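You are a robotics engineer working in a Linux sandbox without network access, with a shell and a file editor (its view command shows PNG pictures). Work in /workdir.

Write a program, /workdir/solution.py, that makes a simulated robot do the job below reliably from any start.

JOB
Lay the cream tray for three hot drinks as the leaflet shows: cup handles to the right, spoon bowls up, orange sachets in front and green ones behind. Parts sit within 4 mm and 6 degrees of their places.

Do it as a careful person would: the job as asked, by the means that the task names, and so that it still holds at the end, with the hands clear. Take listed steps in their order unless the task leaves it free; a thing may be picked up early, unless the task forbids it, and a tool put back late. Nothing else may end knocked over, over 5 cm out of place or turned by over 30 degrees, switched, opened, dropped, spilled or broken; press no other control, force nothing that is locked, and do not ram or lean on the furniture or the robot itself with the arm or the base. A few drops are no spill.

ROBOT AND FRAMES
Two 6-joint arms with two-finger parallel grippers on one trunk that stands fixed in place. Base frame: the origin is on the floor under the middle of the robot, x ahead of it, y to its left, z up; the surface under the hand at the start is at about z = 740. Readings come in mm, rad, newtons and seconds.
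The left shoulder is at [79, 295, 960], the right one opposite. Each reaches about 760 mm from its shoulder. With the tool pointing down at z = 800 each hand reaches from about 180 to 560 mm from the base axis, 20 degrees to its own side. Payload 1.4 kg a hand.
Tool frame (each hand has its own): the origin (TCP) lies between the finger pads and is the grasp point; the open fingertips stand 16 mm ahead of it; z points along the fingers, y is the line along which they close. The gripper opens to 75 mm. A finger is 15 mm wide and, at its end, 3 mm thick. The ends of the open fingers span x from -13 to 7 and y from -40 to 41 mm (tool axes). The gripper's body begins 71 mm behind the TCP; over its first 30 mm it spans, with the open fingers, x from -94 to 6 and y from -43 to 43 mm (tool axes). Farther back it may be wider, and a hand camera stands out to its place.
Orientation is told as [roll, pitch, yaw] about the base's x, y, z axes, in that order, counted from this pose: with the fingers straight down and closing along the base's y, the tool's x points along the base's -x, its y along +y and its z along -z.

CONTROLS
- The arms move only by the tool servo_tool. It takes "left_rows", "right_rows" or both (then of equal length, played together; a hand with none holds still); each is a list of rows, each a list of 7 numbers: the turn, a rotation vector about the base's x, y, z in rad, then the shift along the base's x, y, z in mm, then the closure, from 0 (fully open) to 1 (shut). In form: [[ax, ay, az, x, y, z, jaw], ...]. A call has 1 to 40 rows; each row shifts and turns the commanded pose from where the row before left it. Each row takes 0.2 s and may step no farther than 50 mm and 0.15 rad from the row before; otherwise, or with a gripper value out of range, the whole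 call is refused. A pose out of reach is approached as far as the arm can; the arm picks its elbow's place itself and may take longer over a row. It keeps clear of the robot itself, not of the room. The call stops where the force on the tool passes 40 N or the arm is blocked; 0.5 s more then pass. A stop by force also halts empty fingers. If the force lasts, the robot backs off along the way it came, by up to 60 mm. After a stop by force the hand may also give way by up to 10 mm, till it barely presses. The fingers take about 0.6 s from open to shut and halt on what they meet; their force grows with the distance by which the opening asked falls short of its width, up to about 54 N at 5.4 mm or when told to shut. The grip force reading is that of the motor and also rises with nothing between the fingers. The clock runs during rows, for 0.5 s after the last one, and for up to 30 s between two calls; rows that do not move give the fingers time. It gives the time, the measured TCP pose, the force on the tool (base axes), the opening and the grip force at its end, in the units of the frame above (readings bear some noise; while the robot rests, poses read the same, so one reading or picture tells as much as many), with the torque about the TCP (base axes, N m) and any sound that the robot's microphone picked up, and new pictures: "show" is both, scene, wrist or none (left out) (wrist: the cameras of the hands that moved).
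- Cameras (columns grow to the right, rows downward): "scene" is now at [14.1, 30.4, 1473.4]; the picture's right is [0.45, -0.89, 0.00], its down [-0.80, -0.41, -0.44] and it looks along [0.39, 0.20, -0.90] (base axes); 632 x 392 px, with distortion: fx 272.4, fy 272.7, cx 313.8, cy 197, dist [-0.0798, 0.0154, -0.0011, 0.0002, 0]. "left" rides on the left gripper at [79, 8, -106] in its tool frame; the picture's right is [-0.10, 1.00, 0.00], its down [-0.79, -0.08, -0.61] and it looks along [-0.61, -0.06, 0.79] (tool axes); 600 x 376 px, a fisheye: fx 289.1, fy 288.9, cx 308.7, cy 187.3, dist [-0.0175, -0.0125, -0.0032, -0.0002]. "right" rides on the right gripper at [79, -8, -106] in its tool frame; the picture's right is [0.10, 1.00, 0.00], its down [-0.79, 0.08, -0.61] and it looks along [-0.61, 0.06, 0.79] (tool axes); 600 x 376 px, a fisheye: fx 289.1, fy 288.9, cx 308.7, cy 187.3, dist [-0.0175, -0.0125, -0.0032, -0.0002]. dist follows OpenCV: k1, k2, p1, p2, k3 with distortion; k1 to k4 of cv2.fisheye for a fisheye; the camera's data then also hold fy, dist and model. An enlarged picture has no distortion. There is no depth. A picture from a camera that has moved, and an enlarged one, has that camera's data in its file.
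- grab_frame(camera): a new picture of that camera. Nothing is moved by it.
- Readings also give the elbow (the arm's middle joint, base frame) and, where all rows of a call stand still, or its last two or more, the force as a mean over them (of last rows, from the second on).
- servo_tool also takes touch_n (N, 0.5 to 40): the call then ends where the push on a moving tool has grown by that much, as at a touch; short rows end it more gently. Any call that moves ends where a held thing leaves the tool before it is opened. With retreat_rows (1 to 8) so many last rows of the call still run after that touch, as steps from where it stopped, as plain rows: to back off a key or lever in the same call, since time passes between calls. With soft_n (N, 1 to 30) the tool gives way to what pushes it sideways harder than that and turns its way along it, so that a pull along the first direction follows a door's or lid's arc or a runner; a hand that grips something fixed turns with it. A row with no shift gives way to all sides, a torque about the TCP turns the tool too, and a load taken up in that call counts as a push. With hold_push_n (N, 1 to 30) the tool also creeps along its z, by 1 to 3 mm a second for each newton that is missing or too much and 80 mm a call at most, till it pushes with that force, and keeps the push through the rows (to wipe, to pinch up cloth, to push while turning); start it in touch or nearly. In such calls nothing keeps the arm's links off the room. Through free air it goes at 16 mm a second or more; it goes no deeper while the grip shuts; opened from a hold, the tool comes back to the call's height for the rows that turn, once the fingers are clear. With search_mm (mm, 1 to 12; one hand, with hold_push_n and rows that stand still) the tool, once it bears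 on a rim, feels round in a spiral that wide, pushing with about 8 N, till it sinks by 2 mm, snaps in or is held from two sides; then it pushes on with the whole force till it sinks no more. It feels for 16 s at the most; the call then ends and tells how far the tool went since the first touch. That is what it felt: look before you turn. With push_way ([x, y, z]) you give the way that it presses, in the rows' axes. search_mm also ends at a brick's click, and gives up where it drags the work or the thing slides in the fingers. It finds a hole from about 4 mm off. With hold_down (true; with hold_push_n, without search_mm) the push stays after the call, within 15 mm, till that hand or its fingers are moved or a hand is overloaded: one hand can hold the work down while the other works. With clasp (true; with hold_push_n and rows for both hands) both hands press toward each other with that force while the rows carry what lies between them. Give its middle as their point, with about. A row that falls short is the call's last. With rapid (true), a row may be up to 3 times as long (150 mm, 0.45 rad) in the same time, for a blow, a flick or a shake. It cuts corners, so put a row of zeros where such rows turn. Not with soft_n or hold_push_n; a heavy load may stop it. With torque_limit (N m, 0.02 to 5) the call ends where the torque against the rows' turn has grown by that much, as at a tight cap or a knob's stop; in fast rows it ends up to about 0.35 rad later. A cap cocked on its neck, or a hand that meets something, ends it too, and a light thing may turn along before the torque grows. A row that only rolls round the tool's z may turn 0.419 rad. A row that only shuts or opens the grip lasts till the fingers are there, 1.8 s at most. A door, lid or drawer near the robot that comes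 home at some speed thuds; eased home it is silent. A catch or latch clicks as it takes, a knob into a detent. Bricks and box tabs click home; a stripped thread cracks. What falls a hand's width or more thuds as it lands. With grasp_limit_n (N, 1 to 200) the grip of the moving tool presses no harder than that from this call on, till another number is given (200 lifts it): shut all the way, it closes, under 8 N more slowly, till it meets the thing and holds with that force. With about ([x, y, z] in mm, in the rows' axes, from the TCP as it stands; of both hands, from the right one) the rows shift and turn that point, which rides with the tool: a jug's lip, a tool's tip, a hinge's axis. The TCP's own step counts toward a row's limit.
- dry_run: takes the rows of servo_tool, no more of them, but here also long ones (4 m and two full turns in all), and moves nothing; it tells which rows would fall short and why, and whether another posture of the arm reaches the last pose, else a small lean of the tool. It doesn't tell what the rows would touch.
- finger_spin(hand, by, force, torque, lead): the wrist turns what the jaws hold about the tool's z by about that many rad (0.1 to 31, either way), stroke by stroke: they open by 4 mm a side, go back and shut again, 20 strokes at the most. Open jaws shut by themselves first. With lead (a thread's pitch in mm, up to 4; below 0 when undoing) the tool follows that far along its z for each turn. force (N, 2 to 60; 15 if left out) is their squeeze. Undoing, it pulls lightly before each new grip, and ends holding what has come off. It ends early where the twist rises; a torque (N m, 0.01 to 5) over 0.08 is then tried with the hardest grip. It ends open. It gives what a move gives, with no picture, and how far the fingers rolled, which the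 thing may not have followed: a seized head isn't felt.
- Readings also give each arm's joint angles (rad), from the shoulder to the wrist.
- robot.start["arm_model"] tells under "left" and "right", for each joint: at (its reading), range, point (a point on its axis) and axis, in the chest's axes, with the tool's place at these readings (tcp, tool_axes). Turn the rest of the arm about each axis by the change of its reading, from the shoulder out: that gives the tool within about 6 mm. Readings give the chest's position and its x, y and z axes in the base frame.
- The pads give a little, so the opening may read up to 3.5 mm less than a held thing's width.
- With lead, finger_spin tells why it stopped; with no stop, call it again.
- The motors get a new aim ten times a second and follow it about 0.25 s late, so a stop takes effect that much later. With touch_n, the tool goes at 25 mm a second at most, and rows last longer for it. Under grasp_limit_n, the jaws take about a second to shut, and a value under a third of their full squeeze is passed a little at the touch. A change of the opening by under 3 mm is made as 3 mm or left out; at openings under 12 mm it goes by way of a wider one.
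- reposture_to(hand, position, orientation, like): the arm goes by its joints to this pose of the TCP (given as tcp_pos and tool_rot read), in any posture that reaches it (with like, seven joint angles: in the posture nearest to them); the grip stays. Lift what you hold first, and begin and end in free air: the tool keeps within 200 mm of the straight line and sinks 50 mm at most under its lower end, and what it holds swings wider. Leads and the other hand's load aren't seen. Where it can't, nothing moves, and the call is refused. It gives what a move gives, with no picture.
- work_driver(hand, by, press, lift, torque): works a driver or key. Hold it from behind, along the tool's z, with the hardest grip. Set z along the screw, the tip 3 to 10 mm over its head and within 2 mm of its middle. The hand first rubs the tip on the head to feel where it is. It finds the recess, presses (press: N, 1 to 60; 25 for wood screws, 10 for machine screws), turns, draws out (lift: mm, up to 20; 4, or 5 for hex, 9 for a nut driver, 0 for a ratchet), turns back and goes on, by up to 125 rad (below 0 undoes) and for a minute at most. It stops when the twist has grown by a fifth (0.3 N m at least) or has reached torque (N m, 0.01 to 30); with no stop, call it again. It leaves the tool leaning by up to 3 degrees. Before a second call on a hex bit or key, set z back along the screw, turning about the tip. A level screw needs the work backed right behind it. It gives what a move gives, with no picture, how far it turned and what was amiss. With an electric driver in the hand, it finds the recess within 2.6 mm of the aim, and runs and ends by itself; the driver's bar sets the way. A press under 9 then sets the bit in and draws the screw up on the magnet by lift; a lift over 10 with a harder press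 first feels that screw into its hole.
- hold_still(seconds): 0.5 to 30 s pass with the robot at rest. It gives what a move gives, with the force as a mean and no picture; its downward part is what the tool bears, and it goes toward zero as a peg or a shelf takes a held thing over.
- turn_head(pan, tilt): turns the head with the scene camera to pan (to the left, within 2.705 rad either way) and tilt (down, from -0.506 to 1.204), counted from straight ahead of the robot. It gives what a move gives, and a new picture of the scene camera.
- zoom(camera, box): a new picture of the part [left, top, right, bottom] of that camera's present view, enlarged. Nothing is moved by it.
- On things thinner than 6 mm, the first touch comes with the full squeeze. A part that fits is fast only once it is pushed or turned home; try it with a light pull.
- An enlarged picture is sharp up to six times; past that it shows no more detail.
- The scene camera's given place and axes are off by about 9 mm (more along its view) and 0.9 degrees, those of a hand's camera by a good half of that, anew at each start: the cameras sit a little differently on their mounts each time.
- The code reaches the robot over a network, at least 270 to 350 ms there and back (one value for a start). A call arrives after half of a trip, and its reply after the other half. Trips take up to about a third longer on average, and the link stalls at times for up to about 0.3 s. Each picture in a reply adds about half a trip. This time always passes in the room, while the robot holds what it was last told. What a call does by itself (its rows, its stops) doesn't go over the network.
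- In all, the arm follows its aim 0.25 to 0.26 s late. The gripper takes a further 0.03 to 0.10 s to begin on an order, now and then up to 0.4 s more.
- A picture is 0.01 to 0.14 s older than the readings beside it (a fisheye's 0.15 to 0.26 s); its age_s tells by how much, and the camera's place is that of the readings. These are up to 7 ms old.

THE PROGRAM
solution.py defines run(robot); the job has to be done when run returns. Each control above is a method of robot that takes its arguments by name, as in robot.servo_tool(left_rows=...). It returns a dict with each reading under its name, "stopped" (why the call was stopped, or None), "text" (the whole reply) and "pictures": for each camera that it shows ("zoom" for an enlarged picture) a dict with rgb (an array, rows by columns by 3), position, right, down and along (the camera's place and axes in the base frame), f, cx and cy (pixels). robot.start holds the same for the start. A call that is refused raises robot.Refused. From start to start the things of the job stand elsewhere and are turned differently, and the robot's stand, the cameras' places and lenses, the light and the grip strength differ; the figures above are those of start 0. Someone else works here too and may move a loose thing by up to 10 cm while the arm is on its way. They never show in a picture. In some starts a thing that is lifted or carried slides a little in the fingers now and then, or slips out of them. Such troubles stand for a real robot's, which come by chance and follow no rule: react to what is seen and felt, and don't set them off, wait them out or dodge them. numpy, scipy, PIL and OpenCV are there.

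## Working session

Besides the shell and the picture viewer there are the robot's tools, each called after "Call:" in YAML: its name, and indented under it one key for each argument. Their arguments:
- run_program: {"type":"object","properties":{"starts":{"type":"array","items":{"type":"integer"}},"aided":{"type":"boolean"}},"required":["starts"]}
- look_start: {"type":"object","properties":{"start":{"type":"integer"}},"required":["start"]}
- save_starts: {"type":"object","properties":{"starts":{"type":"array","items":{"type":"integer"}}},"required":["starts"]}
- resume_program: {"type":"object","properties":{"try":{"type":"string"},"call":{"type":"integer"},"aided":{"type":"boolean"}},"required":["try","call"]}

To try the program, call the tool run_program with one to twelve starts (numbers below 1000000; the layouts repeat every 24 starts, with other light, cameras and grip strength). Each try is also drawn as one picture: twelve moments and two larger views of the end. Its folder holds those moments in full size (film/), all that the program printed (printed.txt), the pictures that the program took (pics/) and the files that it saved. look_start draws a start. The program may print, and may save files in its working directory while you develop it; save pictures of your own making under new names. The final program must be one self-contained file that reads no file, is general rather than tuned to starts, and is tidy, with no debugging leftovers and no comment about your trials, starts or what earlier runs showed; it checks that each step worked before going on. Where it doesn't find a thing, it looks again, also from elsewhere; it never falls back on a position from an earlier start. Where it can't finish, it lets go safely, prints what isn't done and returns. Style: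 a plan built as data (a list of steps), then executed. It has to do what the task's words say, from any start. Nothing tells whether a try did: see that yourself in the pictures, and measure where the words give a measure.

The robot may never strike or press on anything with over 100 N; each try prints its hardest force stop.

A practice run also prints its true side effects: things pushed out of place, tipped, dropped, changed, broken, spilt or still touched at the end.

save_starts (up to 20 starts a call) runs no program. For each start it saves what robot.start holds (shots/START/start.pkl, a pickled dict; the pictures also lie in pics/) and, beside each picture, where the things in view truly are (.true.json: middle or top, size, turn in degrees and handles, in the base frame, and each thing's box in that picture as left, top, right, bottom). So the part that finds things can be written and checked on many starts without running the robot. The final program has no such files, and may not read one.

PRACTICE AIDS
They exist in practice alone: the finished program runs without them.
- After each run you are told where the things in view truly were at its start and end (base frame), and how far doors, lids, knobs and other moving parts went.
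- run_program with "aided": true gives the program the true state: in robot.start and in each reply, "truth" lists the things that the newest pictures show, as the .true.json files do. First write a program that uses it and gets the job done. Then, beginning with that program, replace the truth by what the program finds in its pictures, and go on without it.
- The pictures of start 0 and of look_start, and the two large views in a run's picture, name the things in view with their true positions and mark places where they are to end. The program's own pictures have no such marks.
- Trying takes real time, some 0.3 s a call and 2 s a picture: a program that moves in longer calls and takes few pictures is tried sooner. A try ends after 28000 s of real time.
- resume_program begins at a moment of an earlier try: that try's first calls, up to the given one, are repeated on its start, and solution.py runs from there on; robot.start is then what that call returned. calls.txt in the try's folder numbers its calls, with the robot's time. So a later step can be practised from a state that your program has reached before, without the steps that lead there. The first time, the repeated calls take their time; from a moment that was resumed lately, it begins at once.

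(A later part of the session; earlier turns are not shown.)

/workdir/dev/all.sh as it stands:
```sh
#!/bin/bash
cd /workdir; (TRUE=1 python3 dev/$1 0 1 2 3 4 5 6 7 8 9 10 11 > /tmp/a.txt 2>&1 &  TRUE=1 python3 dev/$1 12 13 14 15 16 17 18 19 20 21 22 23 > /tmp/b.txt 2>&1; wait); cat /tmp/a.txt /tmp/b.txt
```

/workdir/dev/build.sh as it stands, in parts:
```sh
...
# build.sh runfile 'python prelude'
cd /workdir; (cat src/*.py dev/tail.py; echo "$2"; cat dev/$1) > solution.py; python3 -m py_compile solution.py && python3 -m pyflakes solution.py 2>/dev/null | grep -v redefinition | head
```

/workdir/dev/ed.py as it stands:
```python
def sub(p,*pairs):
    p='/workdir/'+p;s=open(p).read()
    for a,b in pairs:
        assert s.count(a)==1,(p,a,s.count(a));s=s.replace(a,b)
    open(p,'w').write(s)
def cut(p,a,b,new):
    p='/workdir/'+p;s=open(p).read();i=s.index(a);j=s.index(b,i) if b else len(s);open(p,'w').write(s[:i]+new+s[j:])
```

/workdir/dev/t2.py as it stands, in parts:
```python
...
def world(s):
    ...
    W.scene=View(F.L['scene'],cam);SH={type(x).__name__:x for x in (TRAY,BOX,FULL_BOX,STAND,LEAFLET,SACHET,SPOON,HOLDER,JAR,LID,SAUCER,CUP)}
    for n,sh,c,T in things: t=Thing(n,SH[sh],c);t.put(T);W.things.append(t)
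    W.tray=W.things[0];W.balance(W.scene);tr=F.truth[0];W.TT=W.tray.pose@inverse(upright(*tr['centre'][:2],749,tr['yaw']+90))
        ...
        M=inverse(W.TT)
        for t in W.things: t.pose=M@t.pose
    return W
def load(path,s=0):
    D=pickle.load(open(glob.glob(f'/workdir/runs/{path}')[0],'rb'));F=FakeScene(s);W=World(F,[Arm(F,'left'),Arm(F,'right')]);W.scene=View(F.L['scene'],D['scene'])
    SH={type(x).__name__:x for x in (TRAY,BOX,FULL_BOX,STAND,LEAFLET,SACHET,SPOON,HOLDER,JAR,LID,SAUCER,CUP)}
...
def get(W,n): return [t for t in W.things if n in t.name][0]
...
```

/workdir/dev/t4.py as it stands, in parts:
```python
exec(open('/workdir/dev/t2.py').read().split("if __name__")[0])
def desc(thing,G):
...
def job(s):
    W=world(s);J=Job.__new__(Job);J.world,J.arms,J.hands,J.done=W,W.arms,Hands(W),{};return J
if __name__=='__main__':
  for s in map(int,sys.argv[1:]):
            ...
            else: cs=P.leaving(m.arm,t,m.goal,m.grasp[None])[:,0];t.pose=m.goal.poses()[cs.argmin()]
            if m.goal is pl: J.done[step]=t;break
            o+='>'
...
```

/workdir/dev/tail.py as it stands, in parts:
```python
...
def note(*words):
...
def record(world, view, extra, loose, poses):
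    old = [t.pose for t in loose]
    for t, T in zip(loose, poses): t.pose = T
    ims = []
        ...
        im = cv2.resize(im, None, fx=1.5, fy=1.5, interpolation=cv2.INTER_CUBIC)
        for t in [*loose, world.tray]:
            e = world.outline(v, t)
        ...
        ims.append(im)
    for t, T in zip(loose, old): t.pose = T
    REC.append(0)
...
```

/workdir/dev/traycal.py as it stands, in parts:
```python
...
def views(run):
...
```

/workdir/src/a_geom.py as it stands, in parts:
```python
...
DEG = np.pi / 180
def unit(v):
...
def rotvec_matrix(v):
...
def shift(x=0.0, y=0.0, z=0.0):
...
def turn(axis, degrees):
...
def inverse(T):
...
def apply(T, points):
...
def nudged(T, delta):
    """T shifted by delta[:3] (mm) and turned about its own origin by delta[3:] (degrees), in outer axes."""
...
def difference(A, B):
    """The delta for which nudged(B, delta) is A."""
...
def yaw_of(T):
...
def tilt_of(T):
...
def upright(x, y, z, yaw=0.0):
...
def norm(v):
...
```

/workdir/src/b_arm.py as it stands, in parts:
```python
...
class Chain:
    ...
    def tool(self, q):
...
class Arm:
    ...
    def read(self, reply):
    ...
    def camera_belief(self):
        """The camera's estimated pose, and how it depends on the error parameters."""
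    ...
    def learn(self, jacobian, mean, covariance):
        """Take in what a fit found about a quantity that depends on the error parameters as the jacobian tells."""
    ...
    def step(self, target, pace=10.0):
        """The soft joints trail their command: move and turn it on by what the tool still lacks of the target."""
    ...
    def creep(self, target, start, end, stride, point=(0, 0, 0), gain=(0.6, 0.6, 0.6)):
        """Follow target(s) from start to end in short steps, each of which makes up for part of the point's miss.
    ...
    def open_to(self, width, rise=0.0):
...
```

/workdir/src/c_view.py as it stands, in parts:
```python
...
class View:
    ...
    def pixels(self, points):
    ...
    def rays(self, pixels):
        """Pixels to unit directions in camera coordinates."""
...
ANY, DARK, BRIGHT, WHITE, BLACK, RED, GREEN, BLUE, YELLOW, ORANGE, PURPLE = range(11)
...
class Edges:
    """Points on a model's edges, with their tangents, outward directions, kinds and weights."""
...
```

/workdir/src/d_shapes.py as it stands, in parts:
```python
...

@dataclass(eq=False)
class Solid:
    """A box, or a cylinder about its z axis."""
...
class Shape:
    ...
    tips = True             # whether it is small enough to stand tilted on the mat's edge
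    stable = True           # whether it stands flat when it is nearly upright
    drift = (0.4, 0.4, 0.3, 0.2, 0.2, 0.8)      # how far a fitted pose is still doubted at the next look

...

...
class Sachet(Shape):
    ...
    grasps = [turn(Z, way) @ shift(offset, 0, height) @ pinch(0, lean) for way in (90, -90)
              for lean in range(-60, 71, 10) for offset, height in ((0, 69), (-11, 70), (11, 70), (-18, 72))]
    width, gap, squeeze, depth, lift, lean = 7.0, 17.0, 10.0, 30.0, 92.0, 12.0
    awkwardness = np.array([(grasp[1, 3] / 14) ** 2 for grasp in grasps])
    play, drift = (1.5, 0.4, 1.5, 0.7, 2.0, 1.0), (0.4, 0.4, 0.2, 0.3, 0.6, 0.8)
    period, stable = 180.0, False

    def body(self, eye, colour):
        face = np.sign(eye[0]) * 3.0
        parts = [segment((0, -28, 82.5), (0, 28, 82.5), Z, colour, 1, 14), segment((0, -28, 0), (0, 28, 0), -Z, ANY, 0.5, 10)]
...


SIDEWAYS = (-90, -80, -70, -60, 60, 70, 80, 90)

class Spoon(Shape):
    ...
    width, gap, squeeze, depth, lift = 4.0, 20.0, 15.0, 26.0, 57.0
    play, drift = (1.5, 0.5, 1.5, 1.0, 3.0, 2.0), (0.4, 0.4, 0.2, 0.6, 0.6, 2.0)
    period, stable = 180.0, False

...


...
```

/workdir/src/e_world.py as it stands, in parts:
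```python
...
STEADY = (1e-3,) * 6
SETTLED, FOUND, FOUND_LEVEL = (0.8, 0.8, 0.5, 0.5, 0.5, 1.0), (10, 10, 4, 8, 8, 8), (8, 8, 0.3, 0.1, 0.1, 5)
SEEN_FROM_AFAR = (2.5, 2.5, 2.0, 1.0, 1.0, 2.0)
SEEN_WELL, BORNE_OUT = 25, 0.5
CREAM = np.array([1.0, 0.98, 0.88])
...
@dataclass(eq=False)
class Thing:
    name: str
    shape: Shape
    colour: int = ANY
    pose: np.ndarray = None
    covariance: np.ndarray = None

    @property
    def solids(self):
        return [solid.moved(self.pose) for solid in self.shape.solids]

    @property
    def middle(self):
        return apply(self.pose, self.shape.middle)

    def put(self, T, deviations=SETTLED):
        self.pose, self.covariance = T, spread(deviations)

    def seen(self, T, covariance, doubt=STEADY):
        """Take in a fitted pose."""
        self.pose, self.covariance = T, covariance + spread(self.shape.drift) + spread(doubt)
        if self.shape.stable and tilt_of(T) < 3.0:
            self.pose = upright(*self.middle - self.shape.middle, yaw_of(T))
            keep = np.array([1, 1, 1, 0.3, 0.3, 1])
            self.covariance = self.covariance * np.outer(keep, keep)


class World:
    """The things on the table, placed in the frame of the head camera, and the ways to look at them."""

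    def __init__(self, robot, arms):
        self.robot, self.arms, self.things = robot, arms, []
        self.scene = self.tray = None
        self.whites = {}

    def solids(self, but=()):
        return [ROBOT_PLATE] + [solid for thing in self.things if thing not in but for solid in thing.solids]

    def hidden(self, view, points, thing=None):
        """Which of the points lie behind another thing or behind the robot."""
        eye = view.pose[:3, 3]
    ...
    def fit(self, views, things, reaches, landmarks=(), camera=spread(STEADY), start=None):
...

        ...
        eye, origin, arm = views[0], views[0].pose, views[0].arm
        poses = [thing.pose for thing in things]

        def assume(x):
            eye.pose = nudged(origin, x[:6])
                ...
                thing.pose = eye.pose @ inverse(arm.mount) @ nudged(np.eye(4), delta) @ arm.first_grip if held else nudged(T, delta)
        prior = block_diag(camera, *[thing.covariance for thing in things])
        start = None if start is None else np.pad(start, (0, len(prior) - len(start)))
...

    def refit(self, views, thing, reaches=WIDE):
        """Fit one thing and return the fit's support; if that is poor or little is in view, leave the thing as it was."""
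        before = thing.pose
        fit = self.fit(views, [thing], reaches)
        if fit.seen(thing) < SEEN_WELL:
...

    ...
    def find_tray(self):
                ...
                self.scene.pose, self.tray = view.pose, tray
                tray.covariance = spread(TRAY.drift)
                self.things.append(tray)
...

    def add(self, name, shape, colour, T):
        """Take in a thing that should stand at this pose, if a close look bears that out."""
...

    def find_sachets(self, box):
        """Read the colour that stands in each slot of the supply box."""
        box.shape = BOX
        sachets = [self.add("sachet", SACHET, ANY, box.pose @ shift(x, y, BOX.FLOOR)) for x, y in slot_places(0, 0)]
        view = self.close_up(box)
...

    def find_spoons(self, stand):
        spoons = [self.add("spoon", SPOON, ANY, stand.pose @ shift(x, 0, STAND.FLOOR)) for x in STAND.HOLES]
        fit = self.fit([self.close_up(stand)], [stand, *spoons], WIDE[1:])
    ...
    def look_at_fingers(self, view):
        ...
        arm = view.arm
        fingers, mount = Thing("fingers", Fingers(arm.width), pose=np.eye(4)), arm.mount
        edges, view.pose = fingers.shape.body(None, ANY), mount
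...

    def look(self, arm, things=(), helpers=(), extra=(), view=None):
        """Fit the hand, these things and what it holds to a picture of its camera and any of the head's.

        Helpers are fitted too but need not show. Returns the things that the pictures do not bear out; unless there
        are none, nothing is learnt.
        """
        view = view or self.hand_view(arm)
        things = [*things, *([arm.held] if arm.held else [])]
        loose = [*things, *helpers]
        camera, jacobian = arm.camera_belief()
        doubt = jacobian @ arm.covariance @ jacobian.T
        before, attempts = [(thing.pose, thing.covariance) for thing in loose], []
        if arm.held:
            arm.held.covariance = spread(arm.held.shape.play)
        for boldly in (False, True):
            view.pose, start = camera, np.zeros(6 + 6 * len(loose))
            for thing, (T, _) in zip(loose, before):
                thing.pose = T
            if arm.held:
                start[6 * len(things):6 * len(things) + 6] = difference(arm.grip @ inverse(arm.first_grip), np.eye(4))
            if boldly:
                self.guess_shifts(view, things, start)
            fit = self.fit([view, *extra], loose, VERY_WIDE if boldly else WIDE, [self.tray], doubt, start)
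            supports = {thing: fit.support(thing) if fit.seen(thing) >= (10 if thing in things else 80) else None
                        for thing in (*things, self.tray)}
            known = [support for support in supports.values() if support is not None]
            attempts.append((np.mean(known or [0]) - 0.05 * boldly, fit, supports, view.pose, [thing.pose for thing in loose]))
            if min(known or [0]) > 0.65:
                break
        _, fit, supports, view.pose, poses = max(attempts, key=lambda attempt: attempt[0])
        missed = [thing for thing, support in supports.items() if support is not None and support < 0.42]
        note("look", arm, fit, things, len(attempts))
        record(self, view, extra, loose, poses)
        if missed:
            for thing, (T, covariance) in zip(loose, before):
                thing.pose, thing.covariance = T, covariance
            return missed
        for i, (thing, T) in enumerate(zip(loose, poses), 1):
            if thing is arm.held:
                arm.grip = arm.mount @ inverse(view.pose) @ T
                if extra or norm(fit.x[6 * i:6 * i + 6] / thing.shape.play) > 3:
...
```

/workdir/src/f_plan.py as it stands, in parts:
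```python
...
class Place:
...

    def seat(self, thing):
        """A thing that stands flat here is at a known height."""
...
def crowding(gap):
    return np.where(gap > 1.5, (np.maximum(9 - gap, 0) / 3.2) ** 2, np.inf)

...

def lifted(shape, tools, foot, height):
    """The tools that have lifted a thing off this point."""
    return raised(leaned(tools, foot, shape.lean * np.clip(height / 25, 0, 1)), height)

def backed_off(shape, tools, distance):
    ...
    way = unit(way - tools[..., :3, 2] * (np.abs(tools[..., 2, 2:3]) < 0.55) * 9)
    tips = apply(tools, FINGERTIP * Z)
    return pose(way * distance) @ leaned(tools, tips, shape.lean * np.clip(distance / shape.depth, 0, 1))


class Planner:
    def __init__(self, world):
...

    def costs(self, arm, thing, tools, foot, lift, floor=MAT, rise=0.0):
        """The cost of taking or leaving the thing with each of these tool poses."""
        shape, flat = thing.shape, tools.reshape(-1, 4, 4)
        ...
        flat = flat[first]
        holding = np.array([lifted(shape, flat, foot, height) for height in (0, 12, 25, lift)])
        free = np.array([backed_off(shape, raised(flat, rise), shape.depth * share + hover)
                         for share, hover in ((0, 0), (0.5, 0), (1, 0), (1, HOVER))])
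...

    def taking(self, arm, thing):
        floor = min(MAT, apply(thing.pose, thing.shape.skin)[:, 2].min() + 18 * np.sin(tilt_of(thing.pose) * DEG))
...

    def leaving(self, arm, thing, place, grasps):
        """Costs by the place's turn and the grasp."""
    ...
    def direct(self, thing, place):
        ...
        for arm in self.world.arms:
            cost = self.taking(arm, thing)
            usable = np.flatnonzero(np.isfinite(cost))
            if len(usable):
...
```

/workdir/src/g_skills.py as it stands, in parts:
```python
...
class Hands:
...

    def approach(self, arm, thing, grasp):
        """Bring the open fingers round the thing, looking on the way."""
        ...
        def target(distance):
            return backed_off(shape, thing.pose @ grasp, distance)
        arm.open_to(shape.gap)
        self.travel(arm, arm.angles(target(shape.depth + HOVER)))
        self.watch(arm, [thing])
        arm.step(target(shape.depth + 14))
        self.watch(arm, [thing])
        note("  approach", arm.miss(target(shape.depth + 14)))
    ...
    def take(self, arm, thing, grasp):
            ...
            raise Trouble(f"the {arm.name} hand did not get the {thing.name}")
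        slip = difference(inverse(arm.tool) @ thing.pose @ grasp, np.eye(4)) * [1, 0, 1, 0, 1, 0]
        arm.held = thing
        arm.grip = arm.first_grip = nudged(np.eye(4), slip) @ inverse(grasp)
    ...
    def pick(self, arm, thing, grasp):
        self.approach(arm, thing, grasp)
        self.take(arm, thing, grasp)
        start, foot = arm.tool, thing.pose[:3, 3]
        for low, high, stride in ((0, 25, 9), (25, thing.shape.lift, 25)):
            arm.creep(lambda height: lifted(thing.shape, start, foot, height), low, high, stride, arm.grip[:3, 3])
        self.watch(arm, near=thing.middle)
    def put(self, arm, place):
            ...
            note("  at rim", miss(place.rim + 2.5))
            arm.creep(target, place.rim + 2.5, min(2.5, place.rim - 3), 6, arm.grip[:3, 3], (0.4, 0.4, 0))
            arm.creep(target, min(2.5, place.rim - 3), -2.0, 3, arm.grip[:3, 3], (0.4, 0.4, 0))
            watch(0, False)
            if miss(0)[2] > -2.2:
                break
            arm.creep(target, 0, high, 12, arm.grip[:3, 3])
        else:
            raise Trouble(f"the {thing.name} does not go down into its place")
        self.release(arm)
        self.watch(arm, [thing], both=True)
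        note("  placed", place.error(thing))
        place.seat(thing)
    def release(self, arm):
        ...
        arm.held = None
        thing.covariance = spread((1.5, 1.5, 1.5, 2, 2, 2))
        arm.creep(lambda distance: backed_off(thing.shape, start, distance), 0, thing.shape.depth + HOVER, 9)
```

View /workdir/m.png

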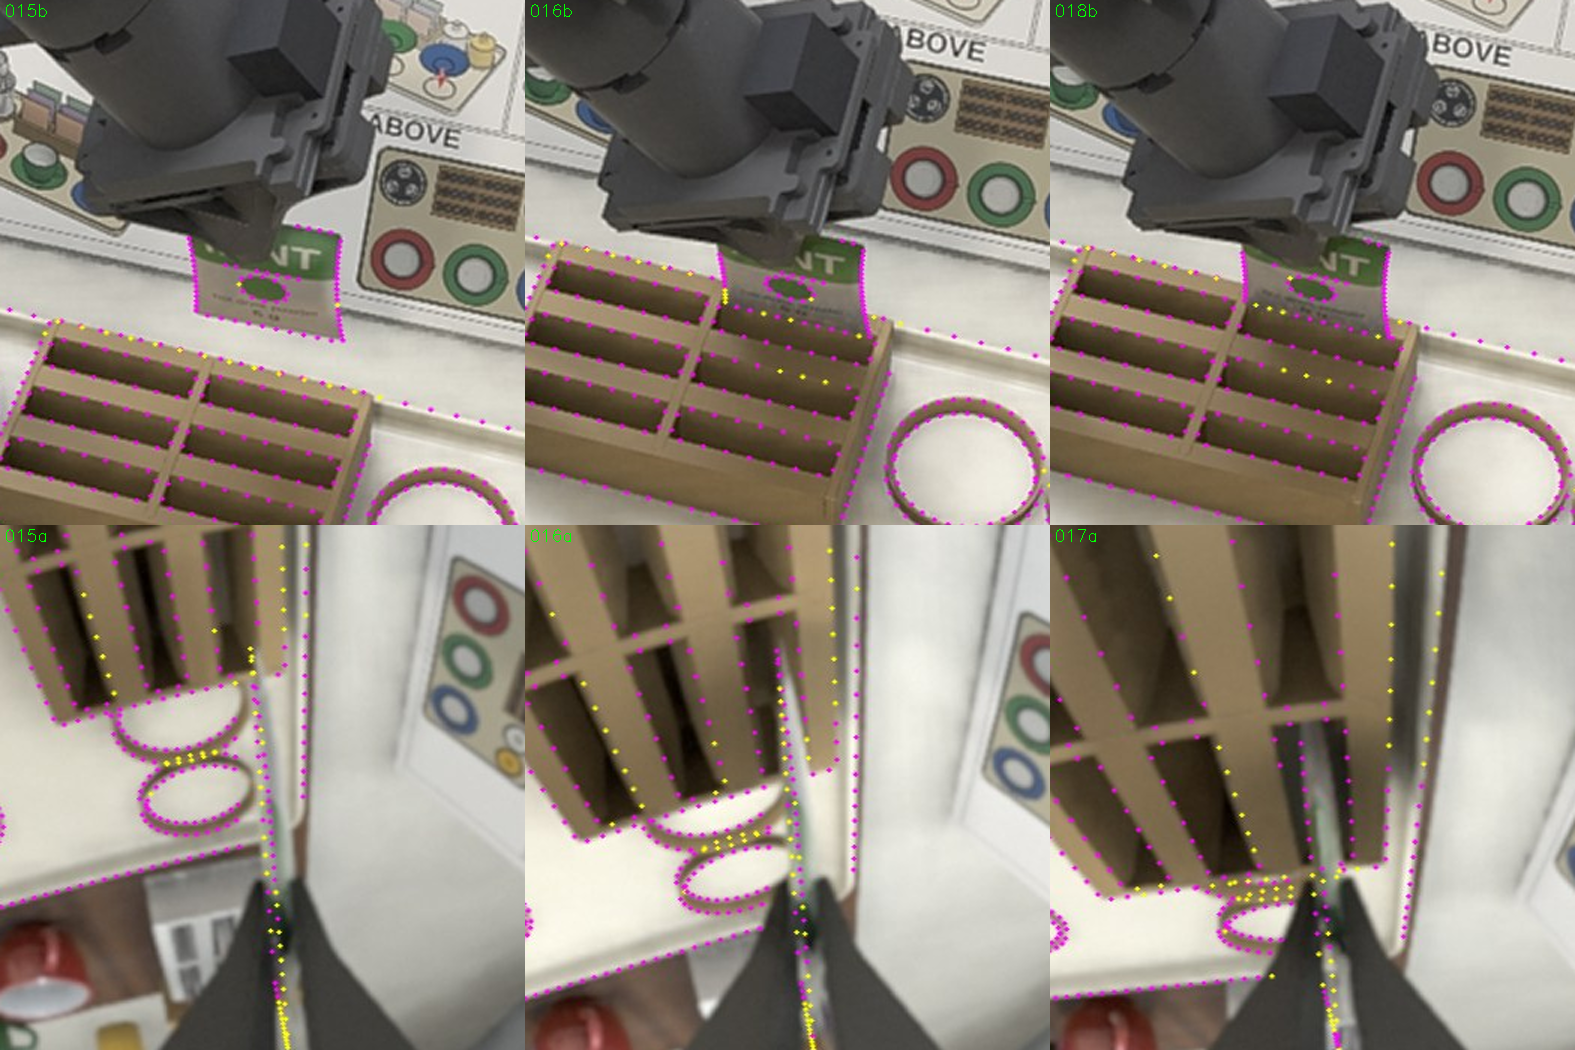

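```bash
cd /workdir; cat > dev/e.py <<'E'
exec(open('/workdir/dev/ed.py').read())
cut('src/d_shapes.py',"        face = np.sign(eye[0]) * 3.0","SIDEWAYS",'''        face, openness = np.sign(eye[0]) * 3.0, abs(unit(eye - 49 * Z)[0])
        parts = [segment((0, -28, 82.5), (0, 28, 82.5), Z, colour, 1, 14), segment((0, -28, 0), (0, 28, 0), -Z, ANY, 0.5, 10)]
        z = np.arange(2.0, 82.0, 4.0)
        for s in (1, -1):
            at = np.c_[0 * z, s * (27.8 + 2.2 * (z / 41 - 1) ** 2), z]
            parts.append(Edges.of(at, Z, s * Y, np.where(z > 49, colour, ANY), np.where(z > 49, 1, 0.5)))
        parts += [segment((face, -16, 49.3), (face, 16, 49.3), -Z, colour, 0.5, 8),
                  ring(9.5, 0, 1, colour, 0.5, 12).moved(shift(face, 0, 36.3) @ turn(Y, 90))]
        return Edges.join(parts)[:None if openness > 0.25 else 0]       # edge on, its bulge hides its seams


''')
sub('src/d_shapes.py',("    play, drift = (1.5, 0.4, 1.5, 0.7, 2.0, 1.0), (0.4, 0.4, 0.2, 0.3, 0.6, 0.8)\n    period, stable = 180.0, False",
 "    play, drift = (1.5, 0.2, 1.5, 0.3, 2.0, 0.4), (0.4, 0.4, 0.1, 0.2, 0.4, 0.4)\n    period, flat = 180.0, True"),
 ("(1.5, 0.5, 1.5, 1.0, 3.0, 2.0), (0.4, 0.4, 0.2, 0.6, 0.6, 2.0)\n    period, stable = 180.0, False","(1.5, 0.5, 1.5, 1.0, 3.0, 2.0), (0.4, 0.4, 0.1, 0.6, 0.6, 2.0)\n    period, flat = 180.0, True"),
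 ("    stable = True           # whether it stands flat when it is nearly upright","    flat = False            # whether it is thin: it lies flat between the fingers, and may lean where it stands"))
cut('src/e_world.py',"class Thing:","class World:",'''class Thing:
    """A thing whose pose is kept in the frame of its support, so that it moves along with that."""
    name: str
    shape: Shape
    colour: int = ANY
    local: np.ndarray = None
    covariance: np.ndarray = None
    support: "Thing" = None

    @property
    def frame(self):
        return self.support.pose if self.support else np.eye(4)

    @property
    def pose(self):
        return self.frame @ self.local

    @pose.setter
    def pose(self, T):
        self.local = inverse(self.frame) @ T

    @property
    def level(self):
        return self.support.level + 1 if self.support else 0

    @property
    def solids(self):
        return [solid.moved(self.pose) for solid in self.shape.solids]

    @property
    def middle(self):
        return apply(self.pose, self.shape.middle)

    def put(self, T, deviations, support=None):
        self.support, self.covariance = support, spread(deviations)
        self.pose = T

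    def seen(self, T, covariance, doubt=STEADY):
        """Take in a fitted pose."""
        self.pose, self.covariance = T, covariance + spread(self.shape.drift) + spread(doubt)
        if not self.shape.flat and tilt_of(T) < 3.0:
            self.pose = upright(*self.middle - self.shape.middle, yaw_of(T))
            keep = np.array([1, 1, 1, 0.3, 0.3, 1])
            self.covariance = self.covariance * np.outer(keep, keep)


''')
cut('src/e_world.py',"        poses = [thing.pose for thing in things]\n\n        def assume","        prior = block_diag",'''        poses, frames = [thing.pose for thing in things], [inverse(thing.frame) for thing in things]

        def assume(x):
            eye.pose = nudged(origin, x[:6])
            for thing, T, frame, delta in zip(things, poses, frames, x[6:].reshape(-1, 6)):
                if arm and thing is arm.held:
                    thing.local = eye.pose @ inverse(arm.mount) @ nudged(np.eye(4), delta) @ arm.first_grip
                else:
                    thing.local = frame @ nudged(T, delta)
''')
cut('src/e_world.py',"    def add(self","    def find_sachets",'''    def add(self, name, shape, support, local):
        thing = Thing(name, shape, ANY, local, spread((1.5, 1.5, 0.2, 0.5, 1.5, 1.5)), support)
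        self.things.append(thing)
        return thing

''')
sub('src/e_world.py',('self.add("sachet", SACHET, ANY, box.pose @ shift(x, y, BOX.FLOOR))','self.add("sachet", SACHET, box, shift(x, y, BOX.FLOOR))'),
 ('self.add("spoon", SPOON, ANY, stand.pose @ shift(x, 0, STAND.FLOOR))','self.add("spoon", SPOON, stand, shift(x, 0, STAND.FLOOR))'),
 ('Thing("fingers", Fingers(arm.width), pose=np.eye(4))','Thing("fingers", Fingers(arm.width), local=np.eye(4))'),
 ("        before = thing.pose\n        fit = self.fit(views, [thing], reaches)","        before = thing.pose\n        fit = self.fit(views, [thing], reaches)"),
 ("SETTLED, FOUND, FOUND_LEVEL = (0.8, 0.8, 0.5, 0.5, 0.5, 1.0), (10, 10, 4, 8, 8, 8), (8, 8, 0.3, 0.1, 0.1, 5)","FOUND, FOUND_LEVEL = (10, 10, 4, 8, 8, 8), (8, 8, 0.3, 0.1, 0.1, 5)"),
 ("tray.covariance = spread(TRAY.drift)","tray.covariance = spread(TRAY_DRIFT)"),
 ("SEEN_FROM_AFAR = ","TRAY_DRIFT = (0.5, 0.5, 1e-3, 1e-3, 1e-3, 0.15)\nSEEN_FROM_AFAR = "))
cut('src/e_world.py',"    def look(self",None,'''    def look(self, arm, things=(), helpers=(), extra=(), view=None):
        """Fit the hand, these things and what it holds to a picture of its camera and any of the head's.

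        Helpers are fitted too but need not show. Returns the things that the pictures do not bear out; unless there
        are none, nothing is learnt.
        """
        view, tray = view or self.hand_view(arm), self.tray
        things = [*things, *([arm.held] if arm.held else [])]
        loose = [*things, *helpers, tray]
        camera, jacobian = arm.camera_belief()
        doubt = jacobian @ arm.covariance @ jacobian.T
        before, attempts = [(thing.local, thing.covariance) for thing in loose], []
        for boldly in (False, True):
            view.pose, start = camera, np.zeros(6 + 6 * len(loose))
            tray.covariance = spread(TRAY_DRIFT if extra else STEADY)
            if arm.held:
                arm.held.covariance = spread(arm.held.shape.play)
                start[6 * len(things):6 * len(things) + 6] = difference(arm.grip @ inverse(arm.first_grip), np.eye(4))
            if boldly:
                self.guess_shifts([view, *extra], things, start)
            fit = self.fit([view, *extra], loose, VERY_WIDE if boldly else WIDE, camera=doubt, start=start)
            supports = {thing: fit.support(thing) for thing in (*things, tray) if fit.seen(thing) >= (80 if thing is tray else 10)}
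            known = list(supports.values()) or [0]
            attempts.append((np.mean(known) - 0.05 * boldly, fit, supports, view.pose, [thing.pose for thing in loose]))
            for thing, state in zip(loose, before):
                thing.local, thing.covariance = state
            if min(known) > 0.65:
                break
        _, fit, supports, view.pose, poses = max(attempts, key=lambda attempt: attempt[0])
        note("look", arm, fit, things, len(attempts))
        record(self, view, extra, loose, poses)
        missed = [thing for thing, support in supports.items() if support < 0.42]
        if missed:
            return missed
        for i, (thing, T) in sorted(enumerate(zip(loose, poses), 1), key=lambda entry: entry[1][0].level):
            part = slice(6 * i, 6 * i + 6)
            if thing is arm.held:
                arm.grip = arm.mount @ inverse(view.pose) @ T
                if extra or norm(fit.x[part] / thing.shape.play) > 3:
                    arm.first_grip = nudged(np.eye(4), fit.x[part] * (SLIDING if thing.shape.flat else 1)) @ arm.first_grip
            elif thing in supports or fit.support(thing) > BORNE_OUT:
                thing.seen(T, fit.covariance[part, part])
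        arm.learn(jacobian, fit.x[:6], fit.covariance[:6, :6])
        return []

    def guess_shifts(self, views, things, start):
        """Where a fit from the believed poses fails, begin it from the best shift of each outline in the pictures."""
        arm = views[0].arm
        for i, thing in enumerate([self.tray, *things]):
            view, edges = max(((view, self.outline(view, thing)) for view in views[:None if i else 1]), key=lambda v: len(v[1]))
            if len(edges) < (10 if i else 80) or thing.support in things:
                continue
            edges = edges.moved(thing.pose)
            middle = view.pixels(edges.at).mean(0)
            seen, expected = view.rays([middle + best_shift(view, edges, 22 if i else 40), middle]) @ view.pose[:3, :3].T
            distance = norm(edges.at.mean(0) - view.pose[:3, 3])
            if i == 0:
                start[3:6] = np.cross(seen, expected) / DEG
            elif thing is arm.held:
                start[6 * i:6 * i + 3] += distance * (seen - expected) @ arm.tool[:3, :3] * SLIDING[:3]
                thing.covariance = spread(thing.shape.play * (1 + 3 * SLIDING if thing.shape.flat else np.full(6, 3)))
            else:
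                start[6 * i:6 * i + 3] = distance * (rotvec_matrix(start[3:6] * DEG * (view is views[0])) @ seen - expected)
                thing.covariance = thing.covariance + spread((6, 6, 2, 3, 3, 4) if thing.shape.tips else (6, 6, 0, 0, 0, 2))
''')
sub('src/e_world.py',("SEEN_WELL, BORNE_OUT","SLIDING = np.array([1, 0, 1, 0, 1, 0])      # the ways in which a thing can slide between the fingers\nSEEN_WELL, BORNE_OUT"))
cut('src/f_plan.py',"    def seat(self","@dataclass(eq=False)\nclass Move",'''    def receive(self, thing):
        """A thing that is let go here comes to stand at a known height, unless it hangs on the rim."""
        frame = self.support.pose @ self.pose
        T = inverse(frame) @ thing.pose
        if thing.shape.flat:
            thing.put(frame @ shift(z=-T[2, 3]) @ T, (1.5, 1.5, 0.3, 3, 3, 3), self.support)
        else:
            thing.put(thing.pose, (1.5, 1.5, 1.5, 2, 2, 2), self.support)

    def seat(self, thing):
        """A thing that is seen to stand flat here is at a known height."""
        frame = self.support.pose @ self.pose
        T = inverse(frame) @ thing.pose
        if not thing.shape.flat and tilt_of(T) < 3 and abs(T[2, 3]) < 2.5:
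            thing.put(frame @ upright(*T[:2, 3], 0, yaw_of(T)), (0.5, 0.5, 0.1, 0.1, 0.1, 2), self.support)


''')
sub('src/f_plan.py',("    return np.where(gap > 1.5, (np.maximum(9 - gap, 0) / 3.2) ** 2, np.inf)","    return np.where(gap > -1.5, (np.maximum(9 - gap, 0) / 3.2) ** 2 + 3 * np.maximum(2 - gap, 0) ** 2, np.inf)"),
 ("shape.lean * np.clip(height / 25, 0, 1)","shape.lean * np.clip((height - 54) / 30, 0, 1)"),
 ("    tips = apply(tools, FINGERTIP * Z)\n    return pose(way * distance) @ leaned(tools, tips, shape.lean * np.clip(distance / shape.depth, 0, 1))","    return pose(way * distance) @ tools"),
 ("for height in (0, 12, 25, lift)","for height in np.linspace(0, lift, 4)"))
sub('src/g_skills.py',("* [1, 0, 1, 0, 1, 0]\n        arm.held = thing","* SLIDING\n        thing.put(thing.pose, thing.shape.play)\n        arm.held = thing"),
 ("        arm.open_to(shape.gap)\n","        things = [thing, *([thing.support] if thing.support not in (None, self.world.tray) else [])]\n        arm.open_to(shape.gap)\n"),
 ("HOVER)))\n        self.watch(arm, [thing])\n        arm.step(target(shape.depth + 14))\n        self.watch(arm, [thing])","HOVER)))\n        self.watch(arm, things)\n        arm.step(target(shape.depth + 14))\n        self.watch(arm, things)"),
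 ("0, 7)\n        self.watch(arm, [thing])","0, 7)\n        self.watch(arm, things)"),
 ("        for low, high, stride in ((0, 25, 9), (25, thing.shape.lift, 25)):","        clear = min(thing.shape.lift, 40)\n        for low, high, stride in ((0, clear, 10), (clear, thing.shape.lift, 26))[:1 + (clear < thing.shape.lift)]:"),
 ("            arm.creep(target, place.rim + 2.5, min(2.5, place.rim - 3), 6, arm.grip[:3, 3], (0.4, 0.4, 0))\n            arm.creep(target, min(2.5, place.rim - 3), -2.0, 3, arm.grip[:3, 3], (0.4, 0.4, 0))\n            watch(0, False)\n            if miss(0)[2] > -2.2:\n                break\n            arm.creep(target, 0, high, 12, arm.grip[:3, 3])",
  """            marks = [*np.linspace(place.rim + 2.5, 2.5, int(place.rim / 6) + 2), -2.0]
            for upper, lower in zip(marks, marks[1:]):
                arm.creep(target, upper, lower, 6, arm.grip[:3, 3], (0.4, 0.4, 0))
                if miss(lower)[2] < -6:
                    break
            watch(0, False)
            if -miss(0)[2] < max(2.2, place.rim / 2):
                break
            arm.creep(target, -miss(0)[2], high, 12, arm.grip[:3, 3])"""),
 ("        self.release(arm)\n        self.watch","        self.release(arm)\n        place.receive(thing)\n        self.watch"),
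 ("        thing.covariance = spread((1.5, 1.5, 1.5, 2, 2, 2))\n",""))
sub('dev/t2.py',("t=Thing(n,SH[sh],c);t.put(T);W.things.append(t)","t=Thing(n,SH[sh],c);t.put(T,(.8,.8,.5,.5,.5,1));W.things.append(t)"),
 ("        for t in W.things: t.pose=M@t.pose\n","        for t in W.things: t.pose=M@t.pose\n    for t in W.things:\n        if t.shape.flat: t.put(t.pose,(.8,.8,.2,.5,.5,1),get(W,'box' if t.shape is SACHET else 'stand'))\n"))
sub('dev/t4.py',("if m.goal is pl: J.done","t.put(t.pose,STEADY,m.goal.support)\n            if m.goal is pl: J.done"))
sub('dev/tail.py',("    old = [t.pose for t in loose]\n    for t, T in zip(loose, poses): t.pose = T","    old = [t.local for t in loose]\n    for t, T in sorted(zip(loose, poses), key=lambda e: e[0].level): t.pose = T"),("for t, T in zip(loose, old): t.pose = T","for t, T in zip(loose, old): t.local = T"),("for t in [*loose, world.tray]:","for t in loose:"))
E
python3 dev/e.py; grep -n "stable\|SETTLED" src/*.py; W=sachet dev/all.sh t4.py
```

```text
0 4 gsac:ll20/2 psac:ll30/5 osac:ll30/5 gsac:ll40/9 psac:ll30/7 osac:rl20/8>ll20/2
1 12 gsac:ll50/9 psac:rl20/16>ll50/9 osac:ll60/15 gsac:FAIL psac:ll60/38>ll50/9 osac:rl40/40>rl20/13>ll50/8
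2 6 gsac:ll30/4 psac:ll40/7 osac:ll30/6 gsac:rl10/7>ll30/2 psac:ll40/8 osac:rl20/8>ll30/4
3 6 gsac:ll30/4 psac:ll40/7 osac:ll30/7 gsac:rl10/7>ll30/2 psac:ll40/8 osac:rl20/8>ll30/4
4 9 gsac:ll50/9 psac:rl20/16>ll50/9 osac:ll60/15 gsac:FAIL psac:FAIL osac:FAIL
5 5 gsac:ll20/3 psac:ll40/7 osac:ll30/5 gsac:ll40/8 psac:ll40/7 osac:rl20/8>ll20/3
6 11 gsac:ll40/6 psac:ll50/10 osac:ll40/9 gsac:rl0/8>ll40/3 psac:ll50/9 osac:rl10/10>ll40/5
7 3 gsac:ll10/1 psac:ll20/4 osac:ll20/3 gsac:ll30/7 psac:ll30/5 osac:rl20/8>ll10/1
8 11 gsac:ll40/6 psac:ll50/10 osac:rl40/8 gsac:rl10/10>ll40/5 psac:ll50/10 osac:ll50/8
9 7 gsac:ll30/4 psac:ll40/7 osac:ll30/6 gsac:rl10/7>ll30/2 psac:ll40/8 osac:rl20/8>ll30/4
10 10 gsac:ll50/9 psac:rl20/16>ll50/9 osac:ll60/15 gsac:FAIL psac:FAIL osac:FAIL
11 10 gsac:ll40/6 psac:ll50/10 osac:ll40/9 gsac:rl0/8>ll40/3 psac:ll50/9 osac:rl10/10>ll40/5
12 9 gsac:ll50/9 psac:rl20/16>ll50/9 osac:ll60/15 gsac:FAIL psac:FAIL osac:FAIL
13 11 gsac:ll60/10 psac:rl10/16>ll60/11 osac:rl20/19>ll60/12 gsac:rl20/18>ll60/12 psac:FAIL osac:FAIL
14 8 gsac:ll60/11 psac:rl10/16>ll60/10 osac:ll60/17 gsac:FAIL psac:FAIL osac:FAIL
15 4 gsac:ll20/2 psac:ll30/5 osac:ll30/5 gsac:ll40/9 psac:ll30/7 osac:rl20/8>ll20/2
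16 8 gsac:ll30/4 psac:ll40/8 osac:ll40/7 gsac:rl10/7>ll30/2 psac:ll40/8 osac:rl20/9>ll30/4
17 4 gsac:ll20/2 psac:ll30/5 osac:ll30/4 gsac:ll40/9 psac:ll30/7 osac:rl20/8>ll20/2
18 10 gsac:ll50/8 psac:rl40/9 osac:rl30/6 gsac:rl10/12>ll50/7 psac:rl10/15>ll50/9 osac:ll50/9
19 7 gsac:ll40/9 psac:ll50/10 osac:ll50/10 gsac:FAIL psac:ll60/20>ll40/8 osac:FAIL
20 10 gsac:ll40/6 psac:ll50/10 osac:ll40/9 gsac:rl0/8>ll40/3 psac:ll50/9 osac:rl10/10>ll40/5
21 4 gsac:ll20/2 psac:ll30/5 osac:ll30/5 gsac:ll40/9 psac:ll30/7 osac:rl20/8>ll20/2
22 11 gsac:ll60/10 psac:rl10/16>ll60/10 osac:rl20/19>ll60/11 gsac:FAIL psac:FAIL osac:FAIL
23 8 gsac:ll50/10 psac:ll50/12 osac:ll50/11 gsac:FAIL psac:ll60/21>ll40/9 osac:FAIL
```

```bash
cd /workdir; cat > dev/t.py <<'E'
exec(open('/workdir/dev/t4.py').read().split("if __name__==")[0].replace("split(\"if __name__\")","split('if __na'+'me__')"))
J=job(4);W=J.world;P=J.hands.planner;L,R=W.arms;plan=make_plan();box=get(W,'box');S=[t for t in W.things if t.shape is SACHET]
for t,st in zip([S[0],S[1],S[2]],plan[:3]): t.put(J.place(st).poses()[0],STEADY,W.tray)
np.set_printoptions(precision=0)
def show(name,c):
    print(name);c=c.reshape(2,14,4)
    for w in range(2): print('  ',' '.join('%3.0f'%v if np.isfinite(v) else '  .' for v in c[w].min(1)))
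print('   '+' '.join('%3d'%l for l in range(-60,71,10)))
t=S[3];show('L to back-left',P.leaving(L,t,J.place(plan[3]),SACHET.grasps)[0])
show('L to mid-left',P.leaving(L,t,J.place(plan[4]),SACHET.grasps)[0])
for k in (3,4,5): show(f'R take {k}',P.taking(R,S[k]))
st=Place(box,shift(*slot_places(0,0)[0],4),33.6,92,360)
show('R to station',P.leaving(R,t,st,SACHET.grasps)[0])
t.pose=st.poses()[0];show('L take station',P.taking(L,t))
E
TRUE=1 python3 dev/t.py
```

```text
   -60 -50 -40 -30 -20 -10   0  10  20  30  40  50  60  70
L to back-left
     .   6   3   3   3   .   .   .   .   .   .   .   .   .
     .   .   .   .   .   .   .   .   .   .   5   7   .   .
L to mid-left
     .   2   1   1   0   0   0   1   .   .   .   .   .   .
     .   .   .   .   .   .   1   0   0   1   1   2   .   .
R take 3
     .   .   .   .   .   .   .   5   2   3   4  10   .   .
     .   .   .   .   .   .  32   .   .   .   .   .   .   .
R take 4
     .   .   .   .   .   .   .   .   .   .   .   .   .   .
     .   .   .   .   .   .   .   .   .   .   .   .   .   .
R take 5
     .   .   .   .   .   .   .   .   .   .   .   .   .   .
     .   .   .   .   .   .   .   .   .   .   .   .   .   .
R to station
     .   .   .   .   .   .   .   1   1   .   .   .   .   .
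     .   .   4   1   1   1   1   .   .   .   .   .   .   .
L take station
     .   .   .   .   .   .   .   .   .   .   .   .   .   .
     .   .   .   .   .   .   .   .   .   .   .   4   3  31
```

```bash
cd /workdir; cat > dev/e.py <<'E'
exec(open('/workdir/dev/ed.py').read())
cut('src/f_plan.py',"def lifted(","class Planner",'''def lifted(shape, tools, foot, height, early=False):
    """The tools that have lifted a thing off this point. They lean it once it is free, or early."""
    return raised(leaned(tools, foot, shape.lean * np.clip((height - (0 if early else 54)) / 30, 0, 1)), height)


def backed_off(shape, tools, distance, early=False):
    """The tools moved back out of a grasp: upward, as far as that lies in the plane of the fingers."""
    closing = tools[..., :3, 1]
    way = unit(Z - closing * closing[..., 2:])
    way = unit(way - tools[..., :3, 2] * (np.abs(tools[..., 2, 2:3]) < 0.55) * 9)
    tips = apply(tools, FINGERTIP * Z)
    return pose(way * distance) @ leaned(tools, tips, early * shape.lean * np.clip(distance / shape.depth, 0, 1))


''')
sub('src/f_plan.py',("floor=MAT, rise=0.0):\n        \"\"\"The cost","floor=MAT, rise=0.0, early=False):\n        \"\"\"The cost"),
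 ("lifted(shape, flat, foot, height) for height in np.linspace(0, lift, 4)","lifted(shape, flat, foot, share * lift, early) for share in (0, 0.3, 0.6, 1)"),
 ("shape.depth * share + hover)","shape.depth * share + hover, early)"))
cut('src/f_plan.py',"    def taking(","    def leaving(",'''    def taking(self, arm, thing, grasps):
        """Costs by grasp, for a straight lift and for one that leans early."""
        shape, T = thing.shape, thing.pose
        floor = min(MAT, apply(T, shape.skin)[:, 2].min() + 18 * np.sin(tilt_of(T) * DEG))
        return np.array([self.costs(arm, thing, T @ grasps, T[:3, 3], shape.lift, floor, early=early) + 2 * early
                         for early in (False, True)[:1 + bool(shape.lean)]])

''')
sub('src/f_plan.py',("            cost = self.taking(arm, thing)\n","            cost = self.taking(arm, thing, thing.shape.grasps).min(0) + thing.shape.awkwardness\n"))
sub('src/d_shapes.py',("for lean in range(-60, 71, 10) for offset, height in ((0, 69), (-11, 70), (11, 70), (-18, 72))]","for lean in range(-60, 71, 5) for offset, height in ((0, 69), (-11, 70), (11, 70), (-18, 72))]"))
sub('src/g_skills.py',("def approach(self, arm, thing, grasp):","def approach(self, arm, thing, grasp, early=False):"),("thing.pose @ grasp, distance)","thing.pose @ grasp, distance, early)"),
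 ("        self.approach(arm, thing, grasp)\n","        early = self.planner.taking(arm, thing, grasp[None]).argmin() == 1\n        self.approach(arm, thing, grasp, early)\n"),("start, foot, height), low","start, foot, height, early), low"))
E
python3 dev/e.py; W=sachet dev/all.sh t4.py
```

```text
0 12 gsac:ll20/2 psac:ll30/5 osac:ll25/4 gsac:ll30/8 psac:ll35/6 osac:rl20/8>ll20/2
1 29 gsac:ll50/9 psac:ll55/14 osac:ll55/11 gsac:FAIL psac:rl15/22>ll45/8 osac:rl20/17>ll45/8
2 20 gsac:ll30/4 psac:ll40/7 osac:ll35/6 gsac:rl10/7>ll30/2 psac:ll45/7 osac:rl20/8>ll30/4
3 19 gsac:ll30/4 psac:ll40/7 osac:ll35/6 gsac:rl10/7>ll30/2 psac:ll45/7 osac:rl20/8>ll30/4
4 47 gsac:ll50/9 psac:rl15/16>ll50/9 osac:ll55/13 gsac:rl20/19>ll50/12 psac:rl20/22>ll50/9 osac:rl20/19>ll50/8
5 16 gsac:ll25/3 psac:ll35/6 osac:ll30/5 gsac:ll40/8 psac:ll40/7 osac:rl15/7>ll25/3
6 35 gsac:ll35/6 psac:ll50/10 osac:ll45/8 gsac:rl0/8>ll40/3 psac:ll50/9 osac:rl10/10>ll35/5
7 11 gsac:ll15/1 psac:ll25/4 osac:ll20/3 gsac:ll25/6 psac:ll15/5 osac:rl20/8>ll10/1
8 30 gsac:ll40/6 psac:ll50/10 osac:rl35/7 gsac:rl5/10>ll40/5 psac:ll55/10 osac:ll45/7
9 20 gsac:ll30/4 psac:ll40/7 osac:ll35/6 gsac:rl10/7>ll30/2 psac:ll45/7 osac:rl20/8>ll30/4
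10 51 gsac:ll50/9 psac:rl15/16>ll50/9 osac:ll55/13 gsac:rl20/19>ll50/12 psac:rl20/22>ll50/9 osac:rl20/19>ll50/8
11 37 gsac:ll40/6 psac:ll50/10 osac:ll45/8 gsac:rl0/8>ll40/3 psac:ll50/9 osac:rl10/10>ll35/5
12 44 gsac:ll50/9 psac:rl15/16>ll50/9 osac:ll55/13 gsac:rl20/19>ll50/12 psac:rl20/22>ll50/9 osac:rl20/19>ll50/8
13 57 gsac:ll60/11 psac:rl5/16>ll60/11 osac:rl20/18>ll55/11 gsac:rl15/17>ll55/11 psac:rl10/20>ll55/11 osac:rl20/19>ll55/11
14 55 gsac:ll55/10 psac:rl10/16>ll55/10 osac:ll65/17 gsac:rl20/16>ll55/9 psac:rl10/19>ll55/9 osac:rl20/18>ll55/9
15 14 gsac:ll20/2 psac:ll30/5 osac:ll25/4 gsac:ll30/8 psac:ll35/6 osac:rl20/8>ll20/2
16 23 gsac:ll30/4 psac:ll40/8 osac:ll35/6 gsac:rl5/7>ll35/2 psac:ll45/8 osac:rl15/8>ll30/4
17 13 gsac:ll20/2 psac:ll30/5 osac:ll25/4 gsac:ll35/8 psac:ll35/6 osac:rl20/8>ll20/2
18 29 gsac:ll45/7 psac:rl40/9 osac:rl35/6 gsac:rl5/11>ll45/7 psac:ll55/13 osac:ll55/9
19 30 gsac:ll40/9 psac:ll50/10 osac:ll50/10 gsac:FAIL psac:ll60/20>ll35/8 osac:rl40/26>ll45/11
20 38 gsac:ll35/5 psac:ll50/10 osac:ll45/8 gsac:rl0/8>ll40/3 psac:ll50/9 osac:rl10/10>ll35/5
21 15 gsac:ll20/2 psac:ll30/5 osac:ll25/4 gsac:ll35/8 psac:ll35/6 osac:rl20/8>ll20/2
22 58 gsac:ll55/10 psac:rl10/16>ll55/10 osac:ll65/17 gsac:rl15/16>ll55/10 psac:rl10/19>ll55/10 osac:rl20/18>ll55/10
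23 38 gsac:ll45/10 psac:ll50/12 osac:ll55/11 gsac:FAIL psac:ll60/22>ll40/9 osac:rl35/23>ll50/13
```

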